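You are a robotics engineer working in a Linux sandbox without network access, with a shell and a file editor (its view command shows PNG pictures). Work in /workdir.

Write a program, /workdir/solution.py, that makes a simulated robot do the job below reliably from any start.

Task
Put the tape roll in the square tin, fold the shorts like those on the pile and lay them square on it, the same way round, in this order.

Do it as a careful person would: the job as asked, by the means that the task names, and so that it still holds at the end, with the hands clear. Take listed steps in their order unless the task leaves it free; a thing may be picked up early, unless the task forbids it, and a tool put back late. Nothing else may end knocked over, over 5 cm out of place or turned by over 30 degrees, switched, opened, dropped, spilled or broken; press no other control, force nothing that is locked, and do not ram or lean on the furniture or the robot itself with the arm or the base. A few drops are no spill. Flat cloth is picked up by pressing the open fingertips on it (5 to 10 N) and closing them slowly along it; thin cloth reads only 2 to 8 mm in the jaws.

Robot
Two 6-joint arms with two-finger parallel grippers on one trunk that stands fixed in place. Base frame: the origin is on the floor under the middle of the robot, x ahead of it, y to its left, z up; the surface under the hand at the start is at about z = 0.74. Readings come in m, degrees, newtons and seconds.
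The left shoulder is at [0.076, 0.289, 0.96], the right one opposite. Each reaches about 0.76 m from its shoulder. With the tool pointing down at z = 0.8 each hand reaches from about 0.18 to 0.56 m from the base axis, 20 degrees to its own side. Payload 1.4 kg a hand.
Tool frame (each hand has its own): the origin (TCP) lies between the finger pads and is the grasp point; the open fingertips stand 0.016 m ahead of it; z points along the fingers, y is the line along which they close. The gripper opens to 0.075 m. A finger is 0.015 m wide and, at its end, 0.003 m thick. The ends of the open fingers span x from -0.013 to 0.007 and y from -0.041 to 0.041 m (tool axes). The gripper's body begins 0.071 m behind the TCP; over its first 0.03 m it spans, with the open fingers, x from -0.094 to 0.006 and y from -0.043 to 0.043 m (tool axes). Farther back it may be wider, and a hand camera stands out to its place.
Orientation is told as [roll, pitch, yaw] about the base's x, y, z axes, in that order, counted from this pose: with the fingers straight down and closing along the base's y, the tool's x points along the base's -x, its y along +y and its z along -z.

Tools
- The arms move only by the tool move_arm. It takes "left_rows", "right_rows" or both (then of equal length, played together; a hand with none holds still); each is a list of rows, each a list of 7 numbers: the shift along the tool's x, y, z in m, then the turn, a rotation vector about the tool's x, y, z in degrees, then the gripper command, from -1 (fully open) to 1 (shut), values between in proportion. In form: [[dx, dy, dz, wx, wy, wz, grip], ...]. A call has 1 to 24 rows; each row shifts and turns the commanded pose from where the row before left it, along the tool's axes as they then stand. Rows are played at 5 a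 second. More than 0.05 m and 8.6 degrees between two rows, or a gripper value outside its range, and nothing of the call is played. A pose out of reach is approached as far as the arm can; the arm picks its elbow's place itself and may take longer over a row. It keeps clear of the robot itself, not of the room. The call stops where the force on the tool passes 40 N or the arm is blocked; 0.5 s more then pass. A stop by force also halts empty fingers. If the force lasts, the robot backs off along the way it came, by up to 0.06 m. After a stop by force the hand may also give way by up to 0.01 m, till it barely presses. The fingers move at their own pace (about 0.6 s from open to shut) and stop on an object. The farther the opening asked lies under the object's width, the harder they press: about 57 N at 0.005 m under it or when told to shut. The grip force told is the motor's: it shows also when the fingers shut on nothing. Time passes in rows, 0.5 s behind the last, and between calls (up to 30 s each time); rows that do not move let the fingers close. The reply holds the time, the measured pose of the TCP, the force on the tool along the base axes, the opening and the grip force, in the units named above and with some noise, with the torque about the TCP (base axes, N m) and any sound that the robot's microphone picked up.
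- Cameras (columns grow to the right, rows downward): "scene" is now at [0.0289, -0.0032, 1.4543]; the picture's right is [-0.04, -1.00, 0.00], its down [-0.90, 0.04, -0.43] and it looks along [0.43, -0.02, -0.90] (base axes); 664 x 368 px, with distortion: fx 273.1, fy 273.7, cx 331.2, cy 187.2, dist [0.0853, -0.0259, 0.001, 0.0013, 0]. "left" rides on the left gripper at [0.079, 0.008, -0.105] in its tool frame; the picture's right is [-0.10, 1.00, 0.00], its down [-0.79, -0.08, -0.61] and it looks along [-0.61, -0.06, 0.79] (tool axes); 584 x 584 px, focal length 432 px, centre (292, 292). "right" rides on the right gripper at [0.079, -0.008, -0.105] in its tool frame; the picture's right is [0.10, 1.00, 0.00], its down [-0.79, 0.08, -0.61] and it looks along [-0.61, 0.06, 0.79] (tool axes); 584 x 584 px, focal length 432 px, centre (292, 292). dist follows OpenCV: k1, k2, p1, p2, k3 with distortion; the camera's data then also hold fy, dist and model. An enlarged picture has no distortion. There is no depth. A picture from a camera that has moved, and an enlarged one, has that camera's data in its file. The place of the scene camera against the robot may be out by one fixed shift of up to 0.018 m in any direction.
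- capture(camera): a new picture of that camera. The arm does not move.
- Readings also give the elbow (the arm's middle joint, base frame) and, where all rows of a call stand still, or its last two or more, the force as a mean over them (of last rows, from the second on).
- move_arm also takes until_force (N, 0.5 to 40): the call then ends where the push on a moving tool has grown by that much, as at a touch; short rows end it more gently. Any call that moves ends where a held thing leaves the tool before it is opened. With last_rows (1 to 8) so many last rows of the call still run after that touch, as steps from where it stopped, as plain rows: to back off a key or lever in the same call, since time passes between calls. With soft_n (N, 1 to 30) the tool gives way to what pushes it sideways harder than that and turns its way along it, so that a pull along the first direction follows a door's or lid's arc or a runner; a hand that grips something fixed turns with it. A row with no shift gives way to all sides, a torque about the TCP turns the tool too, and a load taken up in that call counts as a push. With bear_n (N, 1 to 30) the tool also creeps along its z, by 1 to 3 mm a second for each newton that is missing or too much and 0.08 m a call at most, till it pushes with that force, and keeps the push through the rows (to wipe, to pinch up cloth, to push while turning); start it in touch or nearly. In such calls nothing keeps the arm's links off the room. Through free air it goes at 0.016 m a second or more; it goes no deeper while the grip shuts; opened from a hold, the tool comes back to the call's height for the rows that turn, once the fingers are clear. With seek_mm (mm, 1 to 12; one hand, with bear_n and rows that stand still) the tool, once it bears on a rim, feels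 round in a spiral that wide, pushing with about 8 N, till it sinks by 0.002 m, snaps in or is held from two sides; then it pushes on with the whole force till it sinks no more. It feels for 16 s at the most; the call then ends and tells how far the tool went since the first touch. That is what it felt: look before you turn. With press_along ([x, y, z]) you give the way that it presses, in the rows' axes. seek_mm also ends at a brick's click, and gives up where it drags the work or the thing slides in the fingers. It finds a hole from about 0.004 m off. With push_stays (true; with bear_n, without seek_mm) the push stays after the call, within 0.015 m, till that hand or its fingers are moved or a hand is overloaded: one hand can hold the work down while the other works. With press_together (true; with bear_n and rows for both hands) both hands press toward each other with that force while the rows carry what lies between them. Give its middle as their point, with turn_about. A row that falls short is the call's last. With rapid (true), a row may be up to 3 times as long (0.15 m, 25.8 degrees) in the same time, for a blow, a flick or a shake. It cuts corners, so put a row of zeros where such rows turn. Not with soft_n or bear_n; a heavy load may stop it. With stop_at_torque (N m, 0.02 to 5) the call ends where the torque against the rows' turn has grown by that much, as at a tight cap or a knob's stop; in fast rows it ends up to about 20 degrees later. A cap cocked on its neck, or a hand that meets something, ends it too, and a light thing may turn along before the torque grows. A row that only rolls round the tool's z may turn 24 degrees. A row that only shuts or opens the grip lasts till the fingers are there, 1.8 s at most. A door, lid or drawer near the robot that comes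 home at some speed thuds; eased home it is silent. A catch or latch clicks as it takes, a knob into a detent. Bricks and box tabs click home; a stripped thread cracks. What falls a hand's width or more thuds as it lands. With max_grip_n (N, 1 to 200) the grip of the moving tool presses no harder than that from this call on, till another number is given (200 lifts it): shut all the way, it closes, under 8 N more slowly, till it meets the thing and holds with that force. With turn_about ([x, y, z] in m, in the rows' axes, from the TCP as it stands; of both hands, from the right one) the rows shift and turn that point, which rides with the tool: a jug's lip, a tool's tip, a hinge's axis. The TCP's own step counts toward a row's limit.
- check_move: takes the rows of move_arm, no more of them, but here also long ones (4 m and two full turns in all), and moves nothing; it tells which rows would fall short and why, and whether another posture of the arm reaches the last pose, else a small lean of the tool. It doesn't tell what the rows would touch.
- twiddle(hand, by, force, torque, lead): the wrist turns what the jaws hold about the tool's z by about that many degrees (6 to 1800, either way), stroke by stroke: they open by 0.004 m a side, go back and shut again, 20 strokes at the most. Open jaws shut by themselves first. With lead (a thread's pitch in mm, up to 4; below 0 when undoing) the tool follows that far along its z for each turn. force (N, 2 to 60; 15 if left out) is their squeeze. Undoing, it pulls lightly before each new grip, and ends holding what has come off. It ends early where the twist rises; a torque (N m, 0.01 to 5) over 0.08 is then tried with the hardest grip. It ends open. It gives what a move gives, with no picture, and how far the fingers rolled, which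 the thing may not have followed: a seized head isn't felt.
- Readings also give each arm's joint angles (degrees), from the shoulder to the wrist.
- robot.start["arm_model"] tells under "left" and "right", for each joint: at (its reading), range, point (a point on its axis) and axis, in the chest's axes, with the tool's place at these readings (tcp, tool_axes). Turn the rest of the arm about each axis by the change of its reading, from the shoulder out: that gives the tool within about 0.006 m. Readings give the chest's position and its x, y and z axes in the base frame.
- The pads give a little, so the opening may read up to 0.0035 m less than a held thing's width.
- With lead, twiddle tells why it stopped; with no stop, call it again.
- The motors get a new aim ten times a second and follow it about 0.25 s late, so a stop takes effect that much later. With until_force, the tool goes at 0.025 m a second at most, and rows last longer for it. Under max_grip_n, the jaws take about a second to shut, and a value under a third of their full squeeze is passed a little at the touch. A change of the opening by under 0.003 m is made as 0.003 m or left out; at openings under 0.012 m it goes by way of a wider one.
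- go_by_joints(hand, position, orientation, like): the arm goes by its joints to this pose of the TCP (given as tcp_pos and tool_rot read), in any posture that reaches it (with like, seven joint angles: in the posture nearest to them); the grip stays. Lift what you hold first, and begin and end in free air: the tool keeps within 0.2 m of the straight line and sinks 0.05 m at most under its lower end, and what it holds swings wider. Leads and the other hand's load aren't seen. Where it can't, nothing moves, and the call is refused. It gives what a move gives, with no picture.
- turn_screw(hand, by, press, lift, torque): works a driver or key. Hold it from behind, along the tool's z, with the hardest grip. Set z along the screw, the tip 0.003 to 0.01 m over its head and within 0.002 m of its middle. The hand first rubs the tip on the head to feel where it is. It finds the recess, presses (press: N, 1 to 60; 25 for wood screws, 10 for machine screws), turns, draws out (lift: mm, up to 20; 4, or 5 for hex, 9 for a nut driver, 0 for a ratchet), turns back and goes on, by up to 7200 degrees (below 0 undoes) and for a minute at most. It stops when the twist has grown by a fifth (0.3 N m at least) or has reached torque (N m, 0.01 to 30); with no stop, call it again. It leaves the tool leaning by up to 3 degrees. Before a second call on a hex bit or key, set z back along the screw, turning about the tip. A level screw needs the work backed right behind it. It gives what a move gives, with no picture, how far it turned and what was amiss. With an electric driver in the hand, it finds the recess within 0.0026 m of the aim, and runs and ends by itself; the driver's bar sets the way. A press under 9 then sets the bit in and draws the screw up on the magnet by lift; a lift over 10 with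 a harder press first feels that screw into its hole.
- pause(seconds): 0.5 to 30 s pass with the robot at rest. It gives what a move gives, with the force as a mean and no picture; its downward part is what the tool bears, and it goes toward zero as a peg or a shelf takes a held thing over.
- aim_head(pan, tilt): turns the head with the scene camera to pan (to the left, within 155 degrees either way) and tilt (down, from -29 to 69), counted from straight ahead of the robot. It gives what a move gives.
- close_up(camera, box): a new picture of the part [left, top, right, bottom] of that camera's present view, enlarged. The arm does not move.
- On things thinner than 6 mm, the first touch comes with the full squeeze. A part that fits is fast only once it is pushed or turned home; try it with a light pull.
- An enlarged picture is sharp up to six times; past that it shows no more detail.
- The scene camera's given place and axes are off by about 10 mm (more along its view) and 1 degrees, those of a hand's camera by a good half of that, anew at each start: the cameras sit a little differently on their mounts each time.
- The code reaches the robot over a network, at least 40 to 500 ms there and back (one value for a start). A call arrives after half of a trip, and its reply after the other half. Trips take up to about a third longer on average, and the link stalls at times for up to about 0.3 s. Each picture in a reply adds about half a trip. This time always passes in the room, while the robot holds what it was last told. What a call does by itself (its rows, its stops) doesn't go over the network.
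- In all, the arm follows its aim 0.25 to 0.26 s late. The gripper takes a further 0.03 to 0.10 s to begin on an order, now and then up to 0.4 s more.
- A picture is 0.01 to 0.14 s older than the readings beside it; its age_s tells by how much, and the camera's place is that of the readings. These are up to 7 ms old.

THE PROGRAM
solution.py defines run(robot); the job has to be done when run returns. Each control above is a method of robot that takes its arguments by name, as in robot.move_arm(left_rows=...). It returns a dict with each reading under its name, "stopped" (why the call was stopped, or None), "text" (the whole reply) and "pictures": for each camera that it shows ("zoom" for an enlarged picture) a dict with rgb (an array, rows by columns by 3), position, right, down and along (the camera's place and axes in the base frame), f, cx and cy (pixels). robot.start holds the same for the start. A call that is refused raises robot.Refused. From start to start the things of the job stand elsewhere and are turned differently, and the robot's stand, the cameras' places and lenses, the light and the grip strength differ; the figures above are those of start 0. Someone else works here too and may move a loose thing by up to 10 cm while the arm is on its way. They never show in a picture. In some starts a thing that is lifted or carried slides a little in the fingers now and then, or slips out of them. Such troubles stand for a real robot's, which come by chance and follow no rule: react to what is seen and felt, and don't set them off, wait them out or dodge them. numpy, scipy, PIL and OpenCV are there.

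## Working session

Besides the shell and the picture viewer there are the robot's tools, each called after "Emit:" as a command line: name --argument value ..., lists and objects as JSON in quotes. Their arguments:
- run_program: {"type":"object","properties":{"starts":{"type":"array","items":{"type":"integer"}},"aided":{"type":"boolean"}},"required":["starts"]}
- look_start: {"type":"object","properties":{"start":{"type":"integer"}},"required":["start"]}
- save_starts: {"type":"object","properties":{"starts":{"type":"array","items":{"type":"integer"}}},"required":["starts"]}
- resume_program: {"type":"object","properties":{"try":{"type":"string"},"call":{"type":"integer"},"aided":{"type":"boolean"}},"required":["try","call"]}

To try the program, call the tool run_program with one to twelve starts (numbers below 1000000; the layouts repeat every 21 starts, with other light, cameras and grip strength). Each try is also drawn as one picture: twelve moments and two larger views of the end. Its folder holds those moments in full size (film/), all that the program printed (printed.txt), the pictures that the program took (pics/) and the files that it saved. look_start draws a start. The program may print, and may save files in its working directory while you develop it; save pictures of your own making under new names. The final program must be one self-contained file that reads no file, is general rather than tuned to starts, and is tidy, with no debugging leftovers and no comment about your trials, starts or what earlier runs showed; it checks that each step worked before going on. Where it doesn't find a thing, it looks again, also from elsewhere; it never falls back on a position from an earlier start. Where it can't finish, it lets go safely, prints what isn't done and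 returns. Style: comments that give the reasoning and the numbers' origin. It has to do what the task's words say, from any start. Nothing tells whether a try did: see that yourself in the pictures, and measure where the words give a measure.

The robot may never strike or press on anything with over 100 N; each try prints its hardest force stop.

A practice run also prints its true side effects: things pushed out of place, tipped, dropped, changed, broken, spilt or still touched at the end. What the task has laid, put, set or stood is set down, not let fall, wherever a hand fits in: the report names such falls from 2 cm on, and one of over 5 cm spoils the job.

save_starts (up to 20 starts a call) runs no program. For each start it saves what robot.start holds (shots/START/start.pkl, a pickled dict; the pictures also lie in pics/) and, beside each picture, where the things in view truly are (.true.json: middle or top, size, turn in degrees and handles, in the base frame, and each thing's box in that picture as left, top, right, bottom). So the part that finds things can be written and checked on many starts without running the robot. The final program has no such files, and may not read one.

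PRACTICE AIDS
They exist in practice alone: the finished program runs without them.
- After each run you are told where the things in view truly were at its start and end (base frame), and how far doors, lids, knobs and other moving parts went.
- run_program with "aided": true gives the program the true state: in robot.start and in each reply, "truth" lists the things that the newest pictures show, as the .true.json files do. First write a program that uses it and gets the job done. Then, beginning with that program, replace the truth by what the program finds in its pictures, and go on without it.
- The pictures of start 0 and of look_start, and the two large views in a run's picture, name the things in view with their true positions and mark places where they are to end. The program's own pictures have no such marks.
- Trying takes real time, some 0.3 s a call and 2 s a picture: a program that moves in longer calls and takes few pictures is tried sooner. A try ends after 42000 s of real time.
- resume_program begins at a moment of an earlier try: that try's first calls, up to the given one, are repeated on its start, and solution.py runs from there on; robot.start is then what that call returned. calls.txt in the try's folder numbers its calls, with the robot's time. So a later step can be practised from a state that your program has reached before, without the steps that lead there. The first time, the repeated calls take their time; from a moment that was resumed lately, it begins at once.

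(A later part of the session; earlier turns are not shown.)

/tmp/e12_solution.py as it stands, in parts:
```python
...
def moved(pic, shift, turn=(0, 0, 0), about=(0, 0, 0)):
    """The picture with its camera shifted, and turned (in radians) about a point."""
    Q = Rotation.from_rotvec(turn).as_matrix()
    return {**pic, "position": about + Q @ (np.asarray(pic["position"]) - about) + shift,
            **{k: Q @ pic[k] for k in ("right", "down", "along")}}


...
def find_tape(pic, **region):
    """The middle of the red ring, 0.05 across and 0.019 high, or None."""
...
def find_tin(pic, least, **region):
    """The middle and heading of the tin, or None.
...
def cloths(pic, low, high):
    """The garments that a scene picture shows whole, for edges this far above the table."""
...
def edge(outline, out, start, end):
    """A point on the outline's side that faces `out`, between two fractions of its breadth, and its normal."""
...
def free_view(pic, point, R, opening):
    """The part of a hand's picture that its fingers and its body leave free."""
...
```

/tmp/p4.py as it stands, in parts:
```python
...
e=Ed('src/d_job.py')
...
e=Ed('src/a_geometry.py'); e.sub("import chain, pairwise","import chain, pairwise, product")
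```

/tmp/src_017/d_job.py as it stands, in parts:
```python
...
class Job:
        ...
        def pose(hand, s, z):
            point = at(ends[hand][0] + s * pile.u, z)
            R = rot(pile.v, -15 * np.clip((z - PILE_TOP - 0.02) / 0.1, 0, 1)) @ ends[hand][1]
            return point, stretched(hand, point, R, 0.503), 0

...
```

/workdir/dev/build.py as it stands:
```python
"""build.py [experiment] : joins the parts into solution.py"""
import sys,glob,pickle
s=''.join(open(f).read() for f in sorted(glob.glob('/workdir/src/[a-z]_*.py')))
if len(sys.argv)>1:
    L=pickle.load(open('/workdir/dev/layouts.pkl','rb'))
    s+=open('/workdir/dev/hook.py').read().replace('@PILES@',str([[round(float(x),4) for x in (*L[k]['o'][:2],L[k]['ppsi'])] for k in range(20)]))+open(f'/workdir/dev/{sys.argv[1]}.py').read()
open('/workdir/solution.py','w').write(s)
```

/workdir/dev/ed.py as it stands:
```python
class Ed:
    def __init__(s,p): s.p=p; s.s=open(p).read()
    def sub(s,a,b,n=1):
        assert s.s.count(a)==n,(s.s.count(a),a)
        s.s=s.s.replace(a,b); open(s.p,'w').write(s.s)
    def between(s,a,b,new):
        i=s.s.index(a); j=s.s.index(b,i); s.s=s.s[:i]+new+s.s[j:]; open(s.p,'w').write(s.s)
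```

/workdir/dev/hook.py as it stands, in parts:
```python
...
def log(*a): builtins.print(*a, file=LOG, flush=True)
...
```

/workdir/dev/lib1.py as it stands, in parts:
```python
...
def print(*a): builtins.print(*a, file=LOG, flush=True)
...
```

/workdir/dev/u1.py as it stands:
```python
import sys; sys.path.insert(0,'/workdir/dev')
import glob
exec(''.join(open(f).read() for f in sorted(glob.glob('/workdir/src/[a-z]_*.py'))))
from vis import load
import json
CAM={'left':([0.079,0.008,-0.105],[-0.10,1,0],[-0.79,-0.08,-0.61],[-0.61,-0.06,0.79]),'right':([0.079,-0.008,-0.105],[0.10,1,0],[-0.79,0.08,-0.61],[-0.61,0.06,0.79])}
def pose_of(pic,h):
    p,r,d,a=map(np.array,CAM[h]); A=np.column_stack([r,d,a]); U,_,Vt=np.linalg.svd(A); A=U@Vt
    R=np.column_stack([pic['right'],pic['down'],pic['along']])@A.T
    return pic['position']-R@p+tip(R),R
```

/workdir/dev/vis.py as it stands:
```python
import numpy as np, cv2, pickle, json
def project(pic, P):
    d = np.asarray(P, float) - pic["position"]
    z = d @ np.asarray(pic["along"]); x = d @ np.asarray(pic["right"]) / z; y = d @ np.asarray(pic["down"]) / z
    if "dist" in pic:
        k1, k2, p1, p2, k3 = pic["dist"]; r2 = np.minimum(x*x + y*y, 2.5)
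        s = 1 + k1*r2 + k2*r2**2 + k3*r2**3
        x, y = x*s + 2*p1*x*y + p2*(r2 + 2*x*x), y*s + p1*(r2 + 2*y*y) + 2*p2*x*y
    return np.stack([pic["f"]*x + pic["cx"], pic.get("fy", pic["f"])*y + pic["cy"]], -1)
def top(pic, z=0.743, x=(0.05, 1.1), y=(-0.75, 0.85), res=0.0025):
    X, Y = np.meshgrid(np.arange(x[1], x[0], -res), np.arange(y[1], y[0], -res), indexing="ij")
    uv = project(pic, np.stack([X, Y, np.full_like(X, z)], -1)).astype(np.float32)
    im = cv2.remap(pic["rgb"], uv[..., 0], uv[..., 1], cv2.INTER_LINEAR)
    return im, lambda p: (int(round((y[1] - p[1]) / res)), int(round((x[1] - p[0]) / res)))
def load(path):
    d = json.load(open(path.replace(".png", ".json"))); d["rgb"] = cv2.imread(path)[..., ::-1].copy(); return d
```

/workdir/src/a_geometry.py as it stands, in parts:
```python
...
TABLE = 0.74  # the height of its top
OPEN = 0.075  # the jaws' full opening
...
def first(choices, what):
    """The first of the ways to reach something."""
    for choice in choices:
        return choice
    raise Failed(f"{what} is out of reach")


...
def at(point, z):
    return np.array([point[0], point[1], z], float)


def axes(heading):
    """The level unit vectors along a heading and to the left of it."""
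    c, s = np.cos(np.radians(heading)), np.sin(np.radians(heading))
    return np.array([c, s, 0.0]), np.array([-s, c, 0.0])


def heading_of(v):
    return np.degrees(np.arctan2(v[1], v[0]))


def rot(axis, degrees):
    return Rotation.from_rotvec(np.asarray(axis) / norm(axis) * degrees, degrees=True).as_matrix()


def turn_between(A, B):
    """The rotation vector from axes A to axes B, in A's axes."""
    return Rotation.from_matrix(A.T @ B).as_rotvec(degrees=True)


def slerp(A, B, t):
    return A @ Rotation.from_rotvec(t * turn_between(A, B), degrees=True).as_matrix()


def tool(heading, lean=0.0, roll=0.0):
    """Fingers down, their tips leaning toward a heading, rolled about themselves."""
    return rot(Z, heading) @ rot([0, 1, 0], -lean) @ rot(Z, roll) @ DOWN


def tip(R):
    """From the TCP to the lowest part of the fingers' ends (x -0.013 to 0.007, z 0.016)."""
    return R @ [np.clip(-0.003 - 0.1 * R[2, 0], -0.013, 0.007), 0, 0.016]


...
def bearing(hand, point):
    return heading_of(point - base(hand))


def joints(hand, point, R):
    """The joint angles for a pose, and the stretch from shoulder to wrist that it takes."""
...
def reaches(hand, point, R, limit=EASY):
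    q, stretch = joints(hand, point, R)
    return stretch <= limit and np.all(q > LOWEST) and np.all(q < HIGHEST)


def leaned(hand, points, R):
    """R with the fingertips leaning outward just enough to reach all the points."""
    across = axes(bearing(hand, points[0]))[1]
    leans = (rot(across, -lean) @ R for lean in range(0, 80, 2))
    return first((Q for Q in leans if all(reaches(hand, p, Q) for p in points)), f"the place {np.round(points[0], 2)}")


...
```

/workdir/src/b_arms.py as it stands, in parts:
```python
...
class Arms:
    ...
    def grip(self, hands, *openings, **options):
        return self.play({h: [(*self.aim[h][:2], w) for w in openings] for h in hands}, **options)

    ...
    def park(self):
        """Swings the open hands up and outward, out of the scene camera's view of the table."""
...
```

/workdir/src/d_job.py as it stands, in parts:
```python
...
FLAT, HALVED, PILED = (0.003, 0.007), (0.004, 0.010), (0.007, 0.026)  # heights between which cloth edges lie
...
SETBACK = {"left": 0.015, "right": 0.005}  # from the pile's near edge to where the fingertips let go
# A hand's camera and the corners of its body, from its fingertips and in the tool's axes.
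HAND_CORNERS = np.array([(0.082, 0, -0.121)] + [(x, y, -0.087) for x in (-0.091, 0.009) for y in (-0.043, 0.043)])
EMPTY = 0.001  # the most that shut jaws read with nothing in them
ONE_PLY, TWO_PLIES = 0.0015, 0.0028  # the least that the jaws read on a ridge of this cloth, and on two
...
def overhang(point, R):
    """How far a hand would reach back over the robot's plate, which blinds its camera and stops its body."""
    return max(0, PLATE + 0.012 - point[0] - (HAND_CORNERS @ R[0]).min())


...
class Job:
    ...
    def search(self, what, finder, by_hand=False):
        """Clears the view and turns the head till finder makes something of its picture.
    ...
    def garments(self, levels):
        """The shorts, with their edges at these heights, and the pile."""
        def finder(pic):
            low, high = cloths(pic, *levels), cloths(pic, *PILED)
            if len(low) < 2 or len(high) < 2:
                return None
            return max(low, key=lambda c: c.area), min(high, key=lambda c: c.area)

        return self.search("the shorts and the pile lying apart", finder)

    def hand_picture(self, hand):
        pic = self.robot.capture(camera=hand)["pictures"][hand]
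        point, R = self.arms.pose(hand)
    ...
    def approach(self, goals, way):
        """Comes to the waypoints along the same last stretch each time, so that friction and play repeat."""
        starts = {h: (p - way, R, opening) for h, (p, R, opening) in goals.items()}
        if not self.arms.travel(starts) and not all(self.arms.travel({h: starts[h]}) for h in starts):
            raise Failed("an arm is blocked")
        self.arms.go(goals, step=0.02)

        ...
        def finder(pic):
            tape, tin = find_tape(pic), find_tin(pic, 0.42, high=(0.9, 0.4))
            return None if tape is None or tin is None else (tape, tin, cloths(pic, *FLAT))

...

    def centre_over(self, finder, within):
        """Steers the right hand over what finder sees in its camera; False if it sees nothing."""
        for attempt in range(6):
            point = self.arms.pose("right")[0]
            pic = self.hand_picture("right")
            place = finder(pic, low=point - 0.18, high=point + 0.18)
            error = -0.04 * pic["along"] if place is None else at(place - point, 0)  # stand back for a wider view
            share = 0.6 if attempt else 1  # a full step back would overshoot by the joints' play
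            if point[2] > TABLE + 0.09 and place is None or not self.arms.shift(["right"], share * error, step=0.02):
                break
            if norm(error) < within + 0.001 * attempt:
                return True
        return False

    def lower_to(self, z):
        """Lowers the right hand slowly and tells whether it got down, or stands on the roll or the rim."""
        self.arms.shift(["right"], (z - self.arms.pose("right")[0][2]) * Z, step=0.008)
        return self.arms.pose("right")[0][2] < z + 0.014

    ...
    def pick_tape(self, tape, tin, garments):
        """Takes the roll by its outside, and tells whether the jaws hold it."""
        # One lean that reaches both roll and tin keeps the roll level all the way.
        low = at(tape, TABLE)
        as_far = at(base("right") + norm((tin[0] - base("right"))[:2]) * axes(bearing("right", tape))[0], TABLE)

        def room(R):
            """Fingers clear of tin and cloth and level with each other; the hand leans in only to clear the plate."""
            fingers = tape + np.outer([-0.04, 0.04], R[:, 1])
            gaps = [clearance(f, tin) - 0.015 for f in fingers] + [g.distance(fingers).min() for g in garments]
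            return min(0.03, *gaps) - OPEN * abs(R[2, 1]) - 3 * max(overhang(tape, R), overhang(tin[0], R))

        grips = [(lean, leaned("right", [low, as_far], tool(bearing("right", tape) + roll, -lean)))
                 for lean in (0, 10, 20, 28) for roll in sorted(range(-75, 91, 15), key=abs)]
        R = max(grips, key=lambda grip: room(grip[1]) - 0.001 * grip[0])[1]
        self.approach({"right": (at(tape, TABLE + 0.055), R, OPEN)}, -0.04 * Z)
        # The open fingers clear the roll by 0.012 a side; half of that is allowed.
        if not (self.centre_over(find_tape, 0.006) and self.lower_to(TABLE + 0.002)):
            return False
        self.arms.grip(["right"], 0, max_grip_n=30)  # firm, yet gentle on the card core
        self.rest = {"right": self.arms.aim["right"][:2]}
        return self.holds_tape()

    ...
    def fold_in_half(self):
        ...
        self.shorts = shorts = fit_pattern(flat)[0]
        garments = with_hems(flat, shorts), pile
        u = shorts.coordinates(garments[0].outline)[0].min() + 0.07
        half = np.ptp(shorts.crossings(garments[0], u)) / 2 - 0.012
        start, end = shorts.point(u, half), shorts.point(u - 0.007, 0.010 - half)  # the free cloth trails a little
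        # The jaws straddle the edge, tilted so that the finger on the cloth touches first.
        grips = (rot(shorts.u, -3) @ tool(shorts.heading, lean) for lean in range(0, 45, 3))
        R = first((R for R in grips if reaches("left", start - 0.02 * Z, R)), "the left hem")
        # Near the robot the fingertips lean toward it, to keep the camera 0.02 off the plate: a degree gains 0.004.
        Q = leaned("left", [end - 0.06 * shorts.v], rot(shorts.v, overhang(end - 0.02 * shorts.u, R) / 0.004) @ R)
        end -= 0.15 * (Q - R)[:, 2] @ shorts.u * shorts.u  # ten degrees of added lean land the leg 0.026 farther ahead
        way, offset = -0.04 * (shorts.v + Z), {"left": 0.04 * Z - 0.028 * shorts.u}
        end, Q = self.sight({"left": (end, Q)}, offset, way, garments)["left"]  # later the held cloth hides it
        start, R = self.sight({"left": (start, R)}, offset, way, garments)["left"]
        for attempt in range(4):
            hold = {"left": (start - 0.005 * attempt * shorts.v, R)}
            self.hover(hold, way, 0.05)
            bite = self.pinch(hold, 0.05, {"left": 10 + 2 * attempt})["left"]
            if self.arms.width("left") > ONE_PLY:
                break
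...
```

```bash
cd /workdir; cat > /tmp/p.py <<'E'
exec(open('dev/ed.py').read()); e=Ed('src/d_job.py')
e.sub("""        end -= 0.15 * (Q - R)[:, 2] @ shorts.u * shorts.u  # ten degrees of added lean land the leg 0.026 farther ahead
""","""        # Ten degrees of added lean, be it ahead or across, land the leg 0.009 farther ahead.
        end -= 0.05 * (Q - R)[:, 2] @ (shorts.u - shorts.v) * shorts.u
""")
e.sub("""to keep the camera 0.02 off the plate: a degree gains 0.004.
        Q = leaned("left", [end - 0.06 * shorts.v], rot(shorts.v, overhang(end - 0.02 * shorts.u, R) / 0.004) @ R)""",
"""to keep the camera 0.03 off the plate: a degree gains 0.004.
        Q = leaned("left", [end - 0.06 * shorts.v], rot(shorts.v, overhang(end - 0.03 * shorts.u, R) / 0.004) @ R)""")
e.sub("""        def finder(pic):
            tape, tin = find_tape(pic), find_tin(pic, 0.42, high=(0.9, 0.4))
            return None if tape is None or tin is None else (tape, tin, cloths(pic, *FLAT))

        for _ in range(8):
            tape, tin, garments = self.search("the tape roll and the tin", finder, by_hand=True)
""","""        def finder(pic):
            \"\"\"Plate and fingers may hide either, so each may come from another picture of the same search.\"\"\"
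            found = {"tape": find_tape(pic), "tin": find_tin(pic, 0.42, high=(0.9, 0.4))}
            seen.update({name: place for name, place in found.items() if place is not None})
            return (seen["tape"], seen["tin"], cloths(pic, *FLAT)) if len(seen) == 2 else None

        for _ in range(8):
            seen = {}
            tape, tin, garments = self.search("the tape roll and the tin", finder, by_hand=True)
""")
E
python /tmp/p.py; python dev/build.py e6
cat > /tmp/c.py <<'E'
exec(open('/workdir/dev/u1.py').read())
class A:
    def go(s,*a,**k): return True
J=Job.__new__(Job)
class Stop(Exception): pass
def ap(goals,way): raise Stop(goals['right'])
J.approach=ap
for tin in ((0.25,-0.324),(0.3,-0.38)):
 for y in (-0.16,-0.225,-0.28):
  for x in (0.14,0.15,0.16,0.175,0.19,0.21):
    try: J.pick_tape(np.array([x,y,0]),(at(tin,0),0),[])
    except Stop as s:
        p,R,_=s.args[0]; print(tin,x,y,'z',R[:,2].round(2),'ydir',round(heading_of(R[:,1])),'ytilt',round(R[2,1],2),'overhang',round(overhang(p,R),3),joints('right',at(p,TABLE),R)[0].round())
E
python /tmp/c.py
```

```text
(0.25, -0.324) 0.14 -0.16 z [-0.33 -0.33 -0.88] ydir 135 ytilt 0.0 overhang 0.043 [ 54.  37. 126.  44.   4.   8.]
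(0.25, -0.324) 0.15 -0.16 z [-0.35 -0.32 -0.88] ydir 132 ytilt 0.0 overhang 0.034 [ 51.  38. 125.  45.   4.   8.]
(0.25, -0.324) 0.16 -0.16 z [-0.36 -0.3  -0.88] ydir 129 ytilt 0.0 overhang 0.024 [ 49.  39. 124.  46.   4.   8.]
(0.25, -0.324) 0.175 -0.16 z [-0.3  -0.36 -0.88] ydir 141 ytilt 0.0 overhang 0.009 [ 51.  40. 120.  48.  -0.  -0.]
(0.25, -0.324) 0.19 -0.16 z [-0.32 -0.34 -0.88] ydir 137 ytilt 0.0 overhang 0 [ 47.  41. 118.  49.  -0.   0.]
(0.25, -0.324) 0.21 -0.16 z [-0.09 -0.15 -0.98] ydir 148 ytilt 0.0 overhang 0 [ 46.  26. 133.  30.  -2. -11.]
(0.25, -0.324) 0.14 -0.225 z [-0.4   0.25 -0.88] ydir 58 ytilt 0.0 overhang 0.045 [  5.  26. 152.  25.  16.  33.]
(0.25, -0.324) 0.15 -0.225 z [-0.38  0.27 -0.88] ydir 55 ytilt 0.0 overhang 0.035 [  3.  27. 150.  26.  17.  35.]
(0.25, -0.324) 0.16 -0.225 z [-0.37  0.29 -0.88] ydir 52 ytilt 0.0 overhang 0.024 [  2.  27. 149.  26.  17.  36.]
(0.25, -0.324) 0.175 -0.225 z [-0.35  0.31 -0.88] ydir 48 ytilt 0.0 overhang 0.009 [ -0.  28. 147.  27.  18.  38.]
(0.25, -0.324) 0.19 -0.225 z [-0.33  0.33 -0.88] ydir 45 ytilt 0.0 overhang 0 [ -1.  29. 144.  28.  19.  40.]
(0.25, -0.324) 0.21 -0.225 z [ 0.  0. -1.] ydir 177 ytilt 0.0 overhang 0.005 [ 37.  11. 154.  14.   0. -49.]Traceback (most recent call last):
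  File "/tmp/c.py", line 11, in <module>
    try: J.pick_tape(np.array([x,y,0]),(at(tin,0),0),[])
         ~~~~~~~~~~~^^^^^^^^^^^^^^^^^^^^^^^^^^^^^^^^^^^^
  File "<string>", line 877, in pick_tape
  File "<string>", line 146, in leaned
  File "<string>", line 42, in first
Failed: the place [ 0.14 -0.28  0.74] is out of reach
```

```bash
cd /workdir; cat > /tmp/p.py <<'E'
exec(open('dev/ed.py').read()); e=Ed('src/d_job.py')
e.sub("""        grips = [(lean, leaned("right", [low, as_far], tool(bearing("right", tape) + roll, -lean)))
                 for lean in (0, 10, 20, 28) for roll in sorted(range(-75, 91, 15), key=abs)]
        R = max(grips, key=lambda grip: room(grip[1]) - 0.001 * grip[0])[1]
""","""        grips = []
        for lean, roll in product((0, 10, 20, 28), sorted(range(-75, 91, 15), key=abs)):
            with suppress(Failed):
                grips.append((lean, leaned("right", [low, as_far], tool(bearing("right", tape) + roll, -lean))))
        R = first(sorted(grips, key=lambda grip: 0.001 * grip[0] - room(grip[1])), "the tape roll")[1]
""")
E
python /tmp/p.py; python dev/build.py e6; sed -i 's/    except Stop as s:/    except Failed as f: print(x,y,f)\n    except Stop as s:/' /tmp/c.py; python /tmp/c.py | tail -24 | cut -c1-140
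```

```text
(0.25, -0.324) 0.14 -0.28 z [-0.46 -0.11 -0.88] ydir 104 ytilt 0.0 overhang 0.047 [ 14.  29. 146.  33.   0.   0.]
(0.25, -0.324) 0.15 -0.28 z [-0.47  0.02 -0.88] ydir 88 ytilt 0.0 overhang 0.038 [  4.  30. 144.  34.   3.   6.]
(0.25, -0.324) 0.16 -0.28 z [-0.47  0.03 -0.88] ydir 86 ytilt 0.0 overhang 0.028 [  3.  31. 141.  35.   3.   6.]
(0.25, -0.324) 0.175 -0.28 z [-0.38  0.27 -0.88] ydir 55 ytilt 0.0 overhang 0.01 [-12.  30. 142.  34.  11.  20.]
(0.25, -0.324) 0.19 -0.28 z [-0.38  0.28 -0.88] ydir 54 ytilt 0.0 overhang 0 [-12.  32. 139.  35.  11.  22.]
(0.25, -0.324) 0.21 -0.28 z [-0.11  0.14 -0.98] ydir 38 ytilt 0.0 overhang 0 [ -9.  15. 153.  19.   7.  43.]
(0.3, -0.38) 0.14 -0.16 z [-0.33 -0.33 -0.88] ydir 135 ytilt 0.0 overhang 0.043 [ 54.  37. 126.  44.   4.   8.]
(0.3, -0.38) 0.15 -0.16 z [-0.35 -0.32 -0.88] ydir 132 ytilt 0.0 overhang 0.034 [ 51.  38. 125.  45.   4.   8.]
(0.3, -0.38) 0.16 -0.16 z [-0.36 -0.3  -0.88] ydir 129 ytilt 0.0 overhang 0.024 [ 49.  39. 124.  46.   4.   8.]
(0.3, -0.38) 0.175 -0.16 z [-0.3  -0.36 -0.88] ydir 141 ytilt 0.0 overhang 0.009 [ 51.  40. 120.  48.  -0.  -0.]
(0.3, -0.38) 0.19 -0.16 z [-0.32 -0.34 -0.88] ydir 137 ytilt 0.0 overhang 0 [ 47.  41. 118.  49.  -0.   0.]
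(0.3, -0.38) 0.21 -0.16 z [-0.09 -0.15 -0.98] ydir 148 ytilt 0.0 overhang 0 [ 46.  26. 133.  30.  -2. -11.]
(0.3, -0.38) 0.14 -0.225 z [-0.34 -0.32 -0.88] ydir 133 ytilt 0.0 overhang 0.043 [ 43.  32. 139.  37.   0.   0.]
(0.3, -0.38) 0.15 -0.225 z [-0.36 -0.3  -0.88] ydir 130 ytilt 0.0 overhang 0.034 [ 40.  33. 137.  38.  -0.  -0.]
(0.3, -0.38) 0.16 -0.225 z [-0.37  0.29 -0.88] ydir 52 ytilt 0.0 overhang 0.024 [  2.  27. 149.  26.  17.  36.]
(0.3, -0.38) 0.175 -0.225 z [-0.31 -0.35 -0.88] ydir 138 ytilt 0.0 overhang 0.007 [ 40.  35. 133.  41.  -4.  -7.]
(0.3, -0.38) 0.19 -0.225 z [-0.41 -0.23 -0.88] ydir 120 ytilt 0.0 overhang 0 [ 30.  36. 129.  43.  -0.  -0.]
(0.3, -0.38) 0.21 -0.225 z [-0.1  -0.14 -0.98] ydir 147 ytilt 0.0 overhang 0 [ 35.  21. 144.  25.  -4. -22.]
(0.3, -0.38) 0.14 -0.28 z [-0.33  0.34 -0.88] ydir 44 ytilt 0.0 overhang 0.043 [-21.  26. 152.  27.  11.  22.]
(0.3, -0.38) 0.15 -0.28 z [-0.32  0.35 -0.88] ydir 43 ytilt 0.0 overhang 0.033 [-21.  27. 151.  28.  12.  24.]
(0.3, -0.38) 0.16 -0.28 z [-0.31  0.35 -0.88] ydir 41 ytilt 0.0 overhang 0.023 [-20.  28. 149.  29.  13.  25.]
(0.3, -0.38) 0.175 -0.28 z [-0.3   0.36 -0.88] ydir 40 ytilt 0.0 overhang 0.009 [-20.  29. 146.  30.  14.  28.]
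(0.3, -0.38) 0.19 -0.28 z [-0.46 -0.07 -0.88] ydir 99 ytilt 0.0 overhang 0 [  9.  34. 133.  40.  -0.  -0.]
(0.3, -0.38) 0.21 -0.28 z [-0.11  0.14 -0.98] ydir 38 ytilt 0.0 overhang 0 [ -9.  15. 153.  19.   7.  43.]
```

Emit:
resume_program --try "095_start324" --call 18 --aided true

```text
start 324: the program ran to its end; ended at 76 s after 29 calls; force stops 0; side effects: none; picture: runs/096_start324/film.png
truly, at the start (base frame, m): tape roll middle [0.24, -0.218, 0.749], turned -35.0 degrees; tin top [0.25, -0.324, 0.744], turned -4.0 degrees; blue work shorts middle [0.425, 0.165, 0.743], its own corners (two of the hem, then the upper outer ends) [[0.2, 0.491, 0.747], [0.174, -0.143, 0.746], [0.658, -0.043, 0.747], [0.673, 0.349, 0.751]], the middle of its top edge [0.666, 0.155, 0.742], 100% lying open; square tin middle [0.25, -0.324, 0.755], turned -4.0 degrees; folded work shorts middle [0.508, -0.341, 0.764], turned -79.0 degrees; folded work shorts middle [0.504, -0.346, 0.748], turned -81.0 degrees
truly, at the end (base frame, m): tape roll middle [0.175, -0.225, 0.749], turned -27.0 degrees; tin top [0.25, -0.324, 0.744], turned -4.0 degrees; blue work shorts middle [0.425, 0.165, 0.743], its own corners (two of the hem, then the upper outer ends) [[0.2, 0.491, 0.747], [0.174, -0.143, 0.746], [0.658, -0.043, 0.747], [0.673, 0.349, 0.751]], the middle of its top edge [0.666, 0.155, 0.742], 100% lying open; square tin middle [0.25, -0.324, 0.755], turned -4.0 degrees
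Not done: put the tape roll in the tin; fold one leg of the shorts over the other; fold the shorts across and lay them square on the pile. Reason: an arm is blocked
```

```bash
cd /workdir; cat runs/096_start324/log.txt | cut -c1-300; cat runs/096_start324/calls.txt | tr '\n' ';'; grep -h "meet the robot" runs/*/log.txt | wc -l
```

```text
pile 9 0.3476 -0.2183 11.0848
    rapid 14 5.3
  mount 20 [-1.4  0.5 -0.3] {'l': '(16,4,-10)', 'r': '(-2,5,5)'}
  PLAY failed 68.9 None [('right hand out of reach, approached as far as the arm can', "row 4 (row 4: the arm would meet the robot's body; short by 0.026 m and 7.0 degrees)")]
  PLAY failed 69.9 None [('right hand out of reach, approached as far as the arm can', "row 1 (row 1: the arm would meet the robot's body; short by 0.031 m and 7.0 degrees)")]
  withdraw 76 an arm is blocked
1 1.2 s pause;2 4.8 s move_arm;3 6.1 s aim_head;4 6.4 s capture;5 10.5 s move_arm;6 12.0 s move_arm;7 12.2 s capture;8 12.7 s capture;9 16.6 s move_arm;10 17.0 s capture;11 21.6 s move_arm;12 23.0 s move_arm;13 23.2 s capture;14 24.6 s move_arm;15 25.8 s move_arm;16 26.8 s move_arm;17 27.9 s move_arm;18 31.5 s move_arm;19 32.8 s pause;20 34.0 s aim_head;21 34.3 s capture;22 38.1 s move_arm;23 39.5 s move_arm;24 39.8 s capture;25 40.2 s capture;26 44.0 s move_arm;27 44.2 s capture;28 46.7 s aim_head;29 47.0 s capture;30 49.5 s aim_head;31 49.7 s capture;32 52.3 s aim_head;33 52.5 s capture;34 55.2 s aim_head;35 55.5 s capture;36 59.6 s move_arm;37 60.8 s move_arm;38 61.1 s capture;39 64.8 s move_arm;40 66.0 s move_arm;41 66.2 s capture;42 68.9 s move_arm;43 69.9 s move_arm;44 71.1 s move_arm;45 72.1 s move_arm;46 73.1 s move_arm;47 75.7 s move_arm;11
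```

View /workdir/runs/096_start324/film.png

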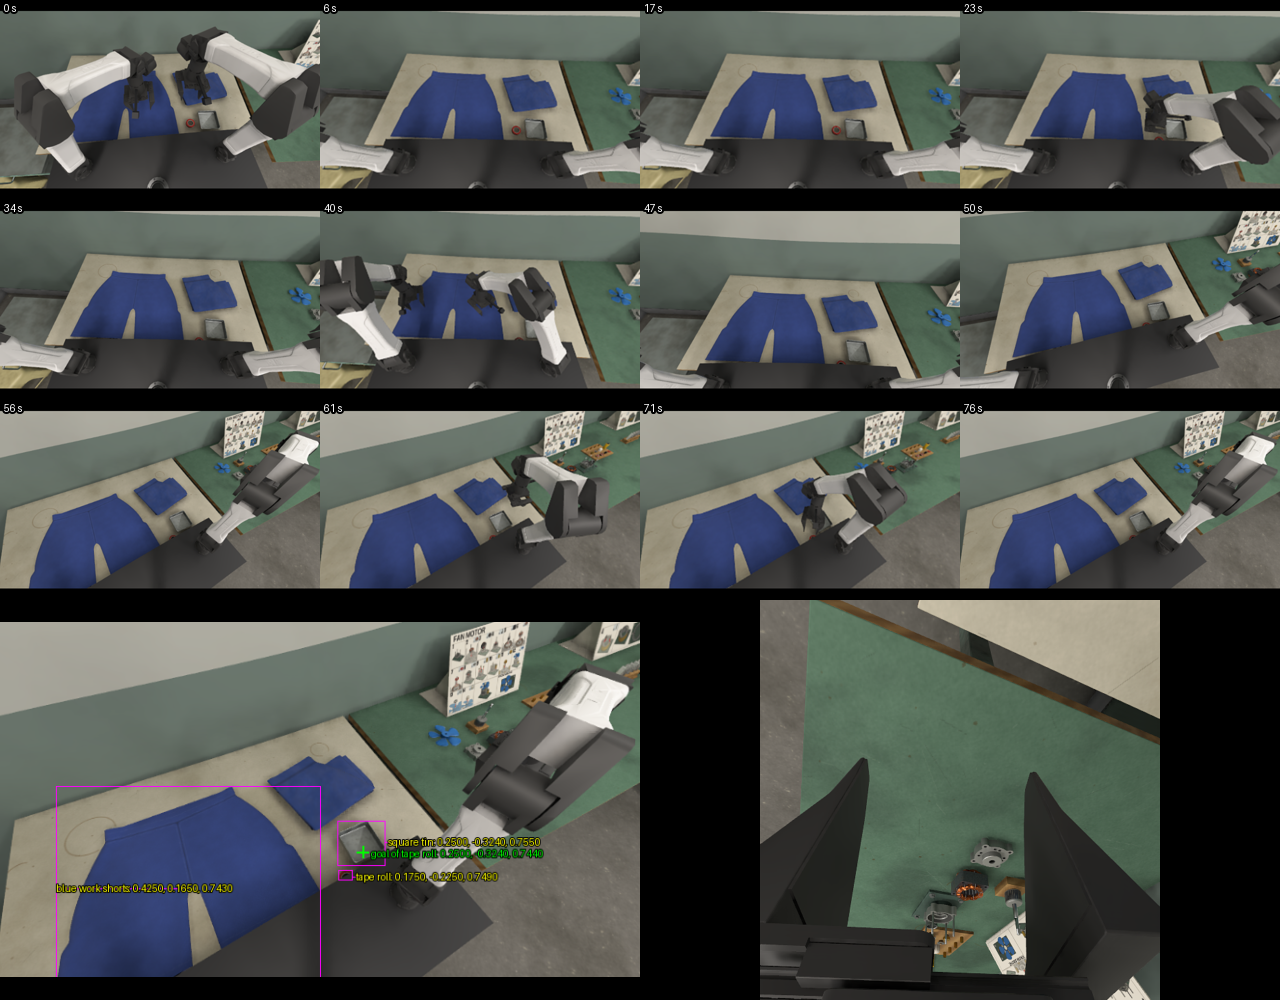

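```bash
cd /workdir; cat dev/build.py; cat > dev/e22.py <<'E'
def run(robot):
    job = Job(robot); A = job.arms; A.park()
    def row(a, b):
        (p, R), (q, Q) = a, b
        return [*map(float, R.T @ (q - tip(Q) - p + tip(R))), *map(float, turn_between(R, Q)), -1]
    out = []
    shown = 0
    for heading in (0, 30, -30, 50, -50, 70, -70, 90, -90):
        for lean in (0, 15, 28, 38, 48):
            R = tool(heading, -lean)
            for z in (0.002, 0.04, 0.055):
                xs = np.arange(0.27, 0.135, -0.01)
                if not reaches("right", np.array([0.2, -0.225, TABLE + z]), R): continue
                P = [A.aim["right"][:2], (np.array([0.33, -0.3, 0.9]), slerp(tool(0), R, 0.5)), (np.array([0.3, -0.225, TABLE + z]), R)] + [(np.array([x, -0.225, TABLE + z]), R) for x in xs]
                r = robot.check_move(right_rows=[row(a, b) for a, b in pairwise(P)])
                if shown < 3: log(r); shown += 1
                bad = [int(n) for n in re.findall(r"row (\d+)", r["text"])]
                log(heading, lean, z, "first bad x", [round(P[n][0][0], 2) for n in bad[:1]], "overhang0 at", round(0.172 - (HAND_CORNERS @ R[0]).min(), 3), r["text"][:0])
                out.append((heading, lean, z, r["text"]))
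    pickle.dump(out, open("map.pkl", "wb"))
E
python dev/build.py e22
```

```text
"""build.py [experiment] : joins the parts into solution.py"""
import sys,glob,pickle
s=''.join(open(f).read() for f in sorted(glob.glob('/workdir/src/[a-z]_*.py')))
if len(sys.argv)>1:
    L=pickle.load(open('/workdir/dev/layouts.pkl','rb'))
    s+=open('/workdir/dev/hook.py').read().replace('@PILES@',str([[round(float(x),4) for x in (*L[k]['o'][:2],L[k]['ppsi'])] for k in range(20)]))+open(f'/workdir/dev/{sys.argv[1]}.py').read()
open('/workdir/solution.py','w').write(s)
```

Emit:
run_program --starts '[324]' --aided true

```text
start 324: the program ran to its end; ended at 43 s after 137 calls; force stops 0; side effects: none; picture: runs/097_start324/film.png
truly, at the start (base frame, m): tape roll middle [0.24, -0.218, 0.749], turned -35.0 degrees; tin top [0.25, -0.324, 0.744], turned -4.0 degrees; blue work shorts middle [0.425, 0.165, 0.743], its own corners (two of the hem, then the upper outer ends) [[0.2, 0.491, 0.747], [0.174, -0.143, 0.746], [0.658, -0.043, 0.747], [0.673, 0.349, 0.751]], the middle of its top edge [0.666, 0.155, 0.742], 100% lying open; square tin middle [0.25, -0.324, 0.755], turned -4.0 degrees; folded work shorts middle [0.508, -0.341, 0.764], turned -79.0 degrees; folded work shorts middle [0.504, -0.346, 0.748], turned -81.0 degrees
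truly, at the end (base frame, m): tape roll middle [0.24, -0.218, 0.749], turned -35.0 degrees; tin top [0.25, -0.324, 0.744], turned -4.0 degrees; blue work shorts middle [0.425, 0.165, 0.743], its own corners (two of the hem, then the upper outer ends) [[0.2, 0.491, 0.747], [0.174, -0.143, 0.746], [0.658, -0.043, 0.747], [0.673, 0.349, 0.751]], the middle of its top edge [0.666, 0.155, 0.742], 100% lying open; square tin middle [0.25, -0.324, 0.755], turned -4.0 degrees
```

```bash
cd /workdir; sed -n 2,3p runs/097_start324/log.txt | cut -c1-900; cat > /tmp/d.py <<'E'
import pickle,re,collections
o=pickle.load(open('/workdir/runs/097_start324/map.pkl','rb')); T=collections.defaultdict(list)
for h,l,z,t in o:
    m=[(int(a),b,float(c),float(d)) for a,b,c,d in re.findall(r"row (\d+): ([^;]*); short by ([\d.]+) m and ([\d.]+)",t)]
    T[h,l].append(t.split('\n')[0][:0]+str(re.search(r"rows? ([\d, -]+)",t) and re.search(r"rows? ([\d, -]+)",t).group(1)[:9]))
for k,v in T.items(): print(k,v)
E
python /tmp/d.py
```

```text
{'stopped': None, 'text': "right hand would fall short: row 11, 12, 13, 14, 15, 16 (row 11: the arm would meet the robot's body; short by 0.013 m and 0.0 degrees; no clear posture reaches the last pose from here)", 'right hand would fall short': "row 11, 12, 13, 14, 15, 16 (row 11: the arm would meet the robot's body; short by 0.013 m and 0.0 degrees; no clear posture reaches the last pose from here)", 'truth': [{'name': 'tape roll', 'centre': [0.24, -0.218, 0.749], 'size': [0.05, 0.05, 0.019], 'yaw': -35.0, 'tilt': 0, 'foot_top_z': [0.74, 0.759]}, {'name': 'tin', 'top': [0.25, -0.324, 0.744], 'size': [0.104, 0.104], 'yaw': -4.0}, {'name': 'blue work shorts', 'centre': [0.425, 0.165, 0.743], 'corners': [[0.673, 0.349, 0.751], [0.2, 0.491, 0.747], [0.174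, -0.143, 0.746], [0.658, -0.043, 0.747]], 'top_z': 0.758, 'own_corners': [[0.2, 0.491, 0.747], [0.174, -0.143, 0.746], [0.658, -0.043, 0
0 0 0.002 first bad x [np.float64(0.19)] overhang0 at 0.254 
(0, 0) ['11, 12, 1', '13, 14, 1', '13, 14, 1']
(0, 15) ['14, 15, 1', '13, 14, 1', '12, 13, 1']
(0, 28) ['15, 16 ', '13, 14, 1', '13, 14, 1']
(0, 38) ['16 ', '13, 14, 1', '13, 14, 1']
(0, 48) ['None', '13, 14, 1', '13, 14, 1']
(30, 0) ['10, 11, 1', '10, 11, 1', '10, 11, 1']
(30, 15) ['11, 12, 1', '11, 12, 1', '11, 12, 1']
(30, 28) ['12, 13, 1', '11, 12, 1', '11, 12, 1']
(30, 38) ['13, 14, 1', '11, 12, 1', '11, 12, 1']
(30, 48) ['14, 15, 1', '11, 12, 1', '2, 11, 12']
(-30, 0) ['10, 11, 1', '10, 11, 1', '11, 12, 1']
(-30, 15) ['11, 12, 1', '11, 12, 1', '11, 12, 1']
(-30, 28) ['12, 13, 1', '11, 12, 1', '11, 12, 1']
(-30, 38) ['13, 14, 1', '11, 12, 1', '11, 12, 1']
(-30, 48) ['14, 15, 1', '11, 12, 1', '11, 12, 1']
(50, 0) ['9, 10, 11', '9, 10, 11', '9, 10, 11']
(50, 15) ['10, 11, 1', '10, 11, 1', '10, 11, 1']
(50, 28) ['11, 12, 1', '10, 11, 1', '10, 11, 1']
(50, 38) ['11, 12, 1', '10, 11, 1', '10, 11, 1']
(50, 48) ['12, 13, 1', '10, 11, 1', '10, 11, 1']
(-50, 0) ['9, 10, 11', '9, 10, 11', '9, 10, 11']
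(-50, 15) ['10, 11, 1', '10, 11, 1', '10, 11, 1']
(-50, 28) ['11, 12, 1', '10, 11, 1', '10, 11, 1']
(-50, 38) ['11, 12, 1', '10, 11, 1', '10, 11, 1']
(-50, 48) ['12, 13, 1', '10, 11, 1', '10, 11, 1']
(70, 0) ['8, 9, 10,', '8, 9, 10,', '8, 9, 10,']
(70, 15) ['8, 9, 10,', '8, 9, 10,', '9, 10, 11']
(70, 28) ['9, 10, 11', '9, 10, 11', '9, 10, 11']
(70, 38) ['9, 10, 11', '9, 10, 11', '10, 11, 1']
(70, 48) ['10, 11, 1', '10, 11, 1', '10, 11, 1']
(-70, 0) ['8, 9, 10,', '8, 9, 10,', '8, 9, 10,']
(-70, 15) ['9, 10, 11', '9, 10, 11', '9, 10, 11']
(-70, 28) ['9, 10, 11', '9, 10, 11', '9, 10, 11']
(-70, 38) ['9, 10, 11', '9, 10, 11', '10, 11, 1']
(-70, 48) ['10, 11, 1', '10, 11, 1', '10, 11, 1']
(90, 0) ['8, 9, 10,', '8, 9, 10,', '8, 9, 10,']
(90, 15) ['8, 9, 10,', '8, 9, 10,', '8, 9, 10,']
(90, 28) ['8, 9, 10,', '8, 9, 10,', '8, 9, 10,']
(90, 38) ['8, 9, 10,', '8, 9, 10,', '8, 9, 10,']
(90, 48) ['8, 9, 10,', '8, 9, 10,', '8, 9, 10,']
(-90, 0) ['8, 9, 10,', '8, 9, 10,', '8, 9, 10,']
(-90, 15) ['8, 9, 10,', '8, 9, 10,', '8, 9, 10,']
(-90, 28) ['8, 9, 10,', '8, 9, 10,', '8, 9, 10,']
(-90, 38) ['8, 9, 10,', '8, 9, 10,', '8, 9, 10,']
(-90, 48) ['8, 9, 10,', '8, 9, 10,', '8, 9, 10,']
```

```bash
cd /workdir; cat > /tmp/p.py <<'E'
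exec(open('dev/ed.py').read()); e=Ed('src/d_job.py')
e.sub("""# A hand's camera and the corners of its body, from its fingertips and in the tool's axes.
HAND_CORNERS = np.array([(0.082, 0, -0.121)] + [(x, y, -0.087) for x in (-0.091, 0.009) for y in (-0.043, 0.043)])
""","""# From a hand's fingertips, in the tool's axes: its camera, the room that its open fingers need, its body's corners.
HAND_CORNERS = np.array([(0.082, 0, -0.121), (0, -0.055, 0), (0, 0.055, 0),
                         *product((-0.091, 0.009), (-0.043, 0.043), [-0.087])])
""")
E
python /tmp/p.py; python dev/build.py e6; python /tmp/c.py | head -18 | cut -c1-140
```

```text
(0.25, -0.324) 0.14 -0.16 z [-0.45 -0.12 -0.88] ydir 105 ytilt 0.0 overhang 0.047 [ 42.  35. 132.  39.  12.  24.]
(0.25, -0.324) 0.15 -0.16 z [-0.46 -0.1  -0.88] ydir 102 ytilt 0.0 overhang 0.037 [ 39.  35. 131.  40.  12.  24.]
(0.25, -0.324) 0.16 -0.16 z [-0.46 -0.08 -0.88] ydir 99 ytilt 0.0 overhang 0.027 [ 37.  36. 129.  40.  12.  25.]
(0.25, -0.324) 0.175 -0.16 z [-0.46  0.08 -0.88] ydir 81 ytilt 0.0 overhang 0.012 [ 28.  34. 132.  37.  17.  34.]
(0.25, -0.324) 0.19 -0.16 z [-0.45 -0.14 -0.88] ydir 107 ytilt 0.0 overhang 0 [ 36.  40. 121.  46.   9.  17.]
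(0.25, -0.324) 0.21 -0.16 z [-0.25 -0.23 -0.94] ydir 133 ytilt 0.0 overhang 0 [ 43.  36. 122.  42.   0.   0.]
(0.25, -0.324) 0.14 -0.225 z [-0.46 -0.11 -0.88] ydir 103 ytilt 0.0 overhang 0.047 [ 28.  31. 141.  35.   7.  13.]
(0.25, -0.324) 0.15 -0.225 z [-0.47  0.04 -0.88] ydir 85 ytilt 0.0 overhang 0.038 [ 18.  30. 142.  34.  11.  20.]
(0.25, -0.324) 0.16 -0.225 z [-0.46  0.07 -0.88] ydir 82 ytilt 0.0 overhang 0.027 [ 16.  31. 140.  35.  11.  21.]
(0.25, -0.324) 0.175 -0.225 z [-0.46  0.1  -0.88] ydir 78 ytilt 0.0 overhang 0.012 [ 13.  32. 137.  36.  11.  22.]
(0.25, -0.324) 0.19 -0.225 z [-0.45  0.12 -0.88] ydir 75 ytilt 0.0 overhang 0 [ 11.  33. 134.  38.  12.  23.]
(0.25, -0.324) 0.21 -0.225 z [ 0.  0. -1.] ydir 147 ytilt 0.0 overhang 0.008 [ 32.  14. 151.  15.   0. -24.]
(0.25, -0.324) 0.14 -0.28 z [-0.46 -0.11 -0.88] ydir 104 ytilt 0.0 overhang 0.047 [ 14.  29. 146.  33.   0.   0.]
(0.25, -0.324) 0.15 -0.28 z [-0.47  0.02 -0.88] ydir 88 ytilt 0.0 overhang 0.038 [  4.  30. 144.  34.   3.   6.]
(0.25, -0.324) 0.16 -0.28 z [-0.47  0.03 -0.88] ydir 86 ytilt 0.0 overhang 0.028 [  3.  31. 141.  35.   3.   6.]
(0.25, -0.324) 0.175 -0.28 z [-0.47  0.04 -0.88] ydir 85 ytilt 0.0 overhang 0.013 [  2.  32. 138.  38.   4.   7.]
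(0.25, -0.324) 0.19 -0.28 z [-0.44  0.17 -0.88] ydir 69 ytilt 0.0 overhang 0.002 [ -5.  33. 136.  38.   8.  14.]
(0.25, -0.324) 0.21 -0.28 z [-0.27  0.21 -0.94] ydir 53 ytilt 0.0 overhang 0 [ -9.  26. 141.  30.   9.  27.]
```

Emit:
resume_program --try "095_start324" --call 18 --aided true

```text
start 324: the program ran to its end; ended at 77 s after 29 calls; force stops 0; side effects: none; picture: runs/098_start324/film.png
truly, at the start (base frame, m): tape roll middle [0.24, -0.218, 0.749], turned -35.0 degrees; tin top [0.25, -0.324, 0.744], turned -4.0 degrees; blue work shorts middle [0.425, 0.165, 0.743], its own corners (two of the hem, then the upper outer ends) [[0.2, 0.491, 0.747], [0.174, -0.143, 0.746], [0.658, -0.043, 0.747], [0.673, 0.349, 0.751]], the middle of its top edge [0.666, 0.155, 0.742], 100% lying open; square tin middle [0.25, -0.324, 0.755], turned -4.0 degrees; folded work shorts middle [0.508, -0.341, 0.764], turned -79.0 degrees; folded work shorts middle [0.504, -0.346, 0.748], turned -81.0 degrees
truly, at the end (base frame, m): tape roll middle [0.175, -0.225, 0.749], turned -27.0 degrees; tin top [0.25, -0.324, 0.744], turned -4.0 degrees; blue work shorts middle [0.425, 0.165, 0.743], its own corners (two of the hem, then the upper outer ends) [[0.2, 0.491, 0.747], [0.174, -0.143, 0.746], [0.658, -0.043, 0.747], [0.673, 0.349, 0.751]], the middle of its top edge [0.666, 0.155, 0.742], 100% lying open; square tin middle [0.25, -0.324, 0.755], turned -4.0 degrees
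Not done: put the tape roll in the tin; fold one leg of the shorts over the other; fold the shorts across and lay them square on the pile. Reason: an arm is blocked
```

```bash
cd /workdir; cat runs/098_start324/log.txt | cut -c1-300; python - <<'E'
import pickle
for h,l,z,t in pickle.load(open('/workdir/runs/097_start324/map.pkl','rb')):
    if h in (0,): print(h,l,z,t[29:150])
E
cat > /tmp/a.py <<'E'
exec(open('/workdir/dev/u1.py').read())
for f in sorted(glob.glob('runs/098_start324/pics/*right.png'))[-2:]:
    pic=load(f); p,R=pose_of(pic,'right')
    pic=moved(pic,R@np.array([-2,5,5])/1000); pic['free']=free_view(pic,p,R,0.075)
    print(f,p.round(3),find_tape(pic),find_tin(pic,0.42,high=(0.9,0.4)))
E
python /tmp/a.py
```

```text
pile 9 0.3476 -0.2183 11.0848
    rapid 14 5.4
  mount 20 [-1.4  0.5 -0.3] {'l': '(16,4,-10)', 'r': '(-2,5,5)'}
  PLAY failed 69.4 None [('right hand out of reach, approached as far as the arm can', "row 4 (row 4: the arm would meet the robot's body; short by 0.018 m and 6.0 degrees)")]
  PLAY failed 70.5 None [('right hand out of reach, approached as far as the arm can', "row 1 (row 1: the arm would meet the robot's body; short by 0.022 m and 7.0 degrees)")]
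  withdraw 77 an arm is blocked
0 0 0.002 row 11, 12, 13, 14, 15, 16 (row 11: the arm would meet the robot's body; short by 0.013 m and 0.0 degrees; no clear postu
0 0 0.04 row 13, 14, 15, 16 (row 13: the arm would meet the robot's body; short by 0.005 m and 0.0 degrees; no clear posture reach
0 0 0.055 row 13, 14, 15, 16 (row 13: the arm would meet the robot's body; short by 0.007 m and 0.0 degrees; no clear posture reach
0 15 0.002 row 14, 15, 16 (row 14: the arm would meet the robot's body; short by 0.011 m and 0.0 degrees; no clear posture reaches t
0 15 0.04 row 13, 14, 15, 16 (row 13: the arm would meet the robot's body; short by 0.011 m and 0.0 degrees; no clear posture reach
0 15 0.055 row 12, 13, 14, 15, 16 (row 12: the arm would meet the robot's body; short by 0.004 m and 0.0 degrees; no clear posture r
0 28 0.002 row 15, 16 (row 15: the arm would meet the robot's body; short by 0.01 m and 0.0 degrees; no clear posture reaches the la
0 28 0.04 row 13, 14, 15, 16 (row 13: the arm would meet the robot's body; short by 0.01 m and 0.0 degrees; no clear posture reache
0 28 0.055 row 13, 14, 15, 16 (row 13: the arm would meet the robot's body; short by 0.012 m and 0.0 degrees; no clear posture reach
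0 38 0.002 row 16 (row 16: the arm would meet the robot's body; short by 0.01 m and 0.0 degrees; no clear posture reaches the last p
0 38 0.04 row 13, 14, 15, 16 (row 13: the arm would meet the robot's body; short by 0.01 m and 0.0 degrees; no clear posture reache
0 38 0.055 row 13, 14, 15, 16 (row 13: the arm would meet the robot's body; short by 0.011 m and 0.0 degrees; no clear posture reach
0 48 0.002 
0 48 0.04 row 13, 14, 15, 16 (row 13: the arm would meet the robot's body; short by 0.008 m and 0.0 degrees; no clear posture reach
0 48 0.055 row 13, 14, 15, 16 (row 13: the arm would meet the robot's body; short by 0.008 m and 0.0 degrees; no clear posture reach
runs/098_start324/pics/047_right.png [ 0.252 -0.423  0.925] None (array([ 0.26 , -0.342,  0.   ]), 0)
runs/098_start324/pics/051_right.png [ 0.255 -0.123  0.928] [ 0.17608301 -0.21568353  0.        ] None
```

```bash
cd /workdir; cat > /tmp/p.py <<'E'
exec(open('dev/ed.py').read()); e=Ed('src/d_job.py')
e.sub('''    def centre_over(self, finder, within):
        """Steers the right hand over what finder sees in its camera; False if it sees nothing."""
''','''    def centre_over(self, finder, within, offset=0.0):
        """Steers the right hand over what finder sees in its camera, or that far off it; False if it sees nothing."""
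''')
e.sub('''            error = -0.04 * pic["along"] if place is None else at(place - point, 0)  # stand back for a wider view
''','''            error = -0.04 * pic["along"] if place is None else at(place + offset - point, 0)  # back for a wider view
''')
e.sub('''    def lower_to(self, z):
''','''    def lower_to(self, z, aside=0.0):
''')
e.sub('''(z - self.arms.pose("right")[0][2]) * Z, step=0.008)''','''(z - self.arms.pose("right")[0][2]) * Z + aside, step=0.008)''')
e.sub('''        self.approach({"right": (at(tape, TABLE + 0.055), R, OPEN)}, -0.04 * Z)
''','''        # The hand hovers 0.01 clear of the plate; only low down is there room for the fingers beneath its edge.
        offset = overhang(tape - [0.01, 0, 0], R) * axes(0)[0]
        self.approach({"right": (at(tape + offset, TABLE + 0.055), R, OPEN)}, -0.04 * Z)
''')
e.sub('''self.centre_over(find_tape, 0.006) and self.lower_to(TABLE + 0.002))''','''self.centre_over(find_tape, 0.006, offset) and self.lower_to(TABLE + 0.002, -offset))''')
E
python /tmp/p.py; python dev/build.py e6; awk 'length>120' src/*.py
```

```text
(no output)
```

Emit:
resume_program --try "095_start324" --call 18 --aided true

```text
start 324: the program ran to its end; ended at 119 s after 55 calls; force stops 0; side effects: none; picture: runs/099_start324/film.png
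truly, at the start (base frame, m): tape roll middle [0.24, -0.218, 0.749], turned -35.0 degrees; tin top [0.25, -0.324, 0.744], turned -4.0 degrees; blue work shorts middle [0.425, 0.165, 0.743], its own corners (two of the hem, then the upper outer ends) [[0.2, 0.491, 0.747], [0.174, -0.143, 0.746], [0.658, -0.043, 0.747], [0.673, 0.349, 0.751]], the middle of its top edge [0.666, 0.155, 0.742], 100% lying open; square tin middle [0.25, -0.324, 0.755], turned -4.0 degrees; folded work shorts middle [0.508, -0.341, 0.764], turned -79.0 degrees; folded work shorts middle [0.504, -0.346, 0.748], turned -81.0 degrees
truly, at the end (base frame, m): tin top [0.244, -0.325, 0.744], turned -2.0 degrees; blue work shorts middle [0.425, 0.165, 0.743], its own corners (two of the hem, then the upper outer ends) [[0.2, 0.491, 0.747], [0.174, -0.143, 0.746], [0.658, -0.043, 0.747], [0.673, 0.349, 0.751]], the middle of its top edge [0.666, 0.155, 0.742], 100% lying open; square tin middle [0.244, -0.325, 0.755], turned -2.0 degrees
Not done: put the tape roll in the tin; fold one leg of the shorts over the other; fold the shorts across and lay them square on the pile. Reason: can't see the tape roll and the tin
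```

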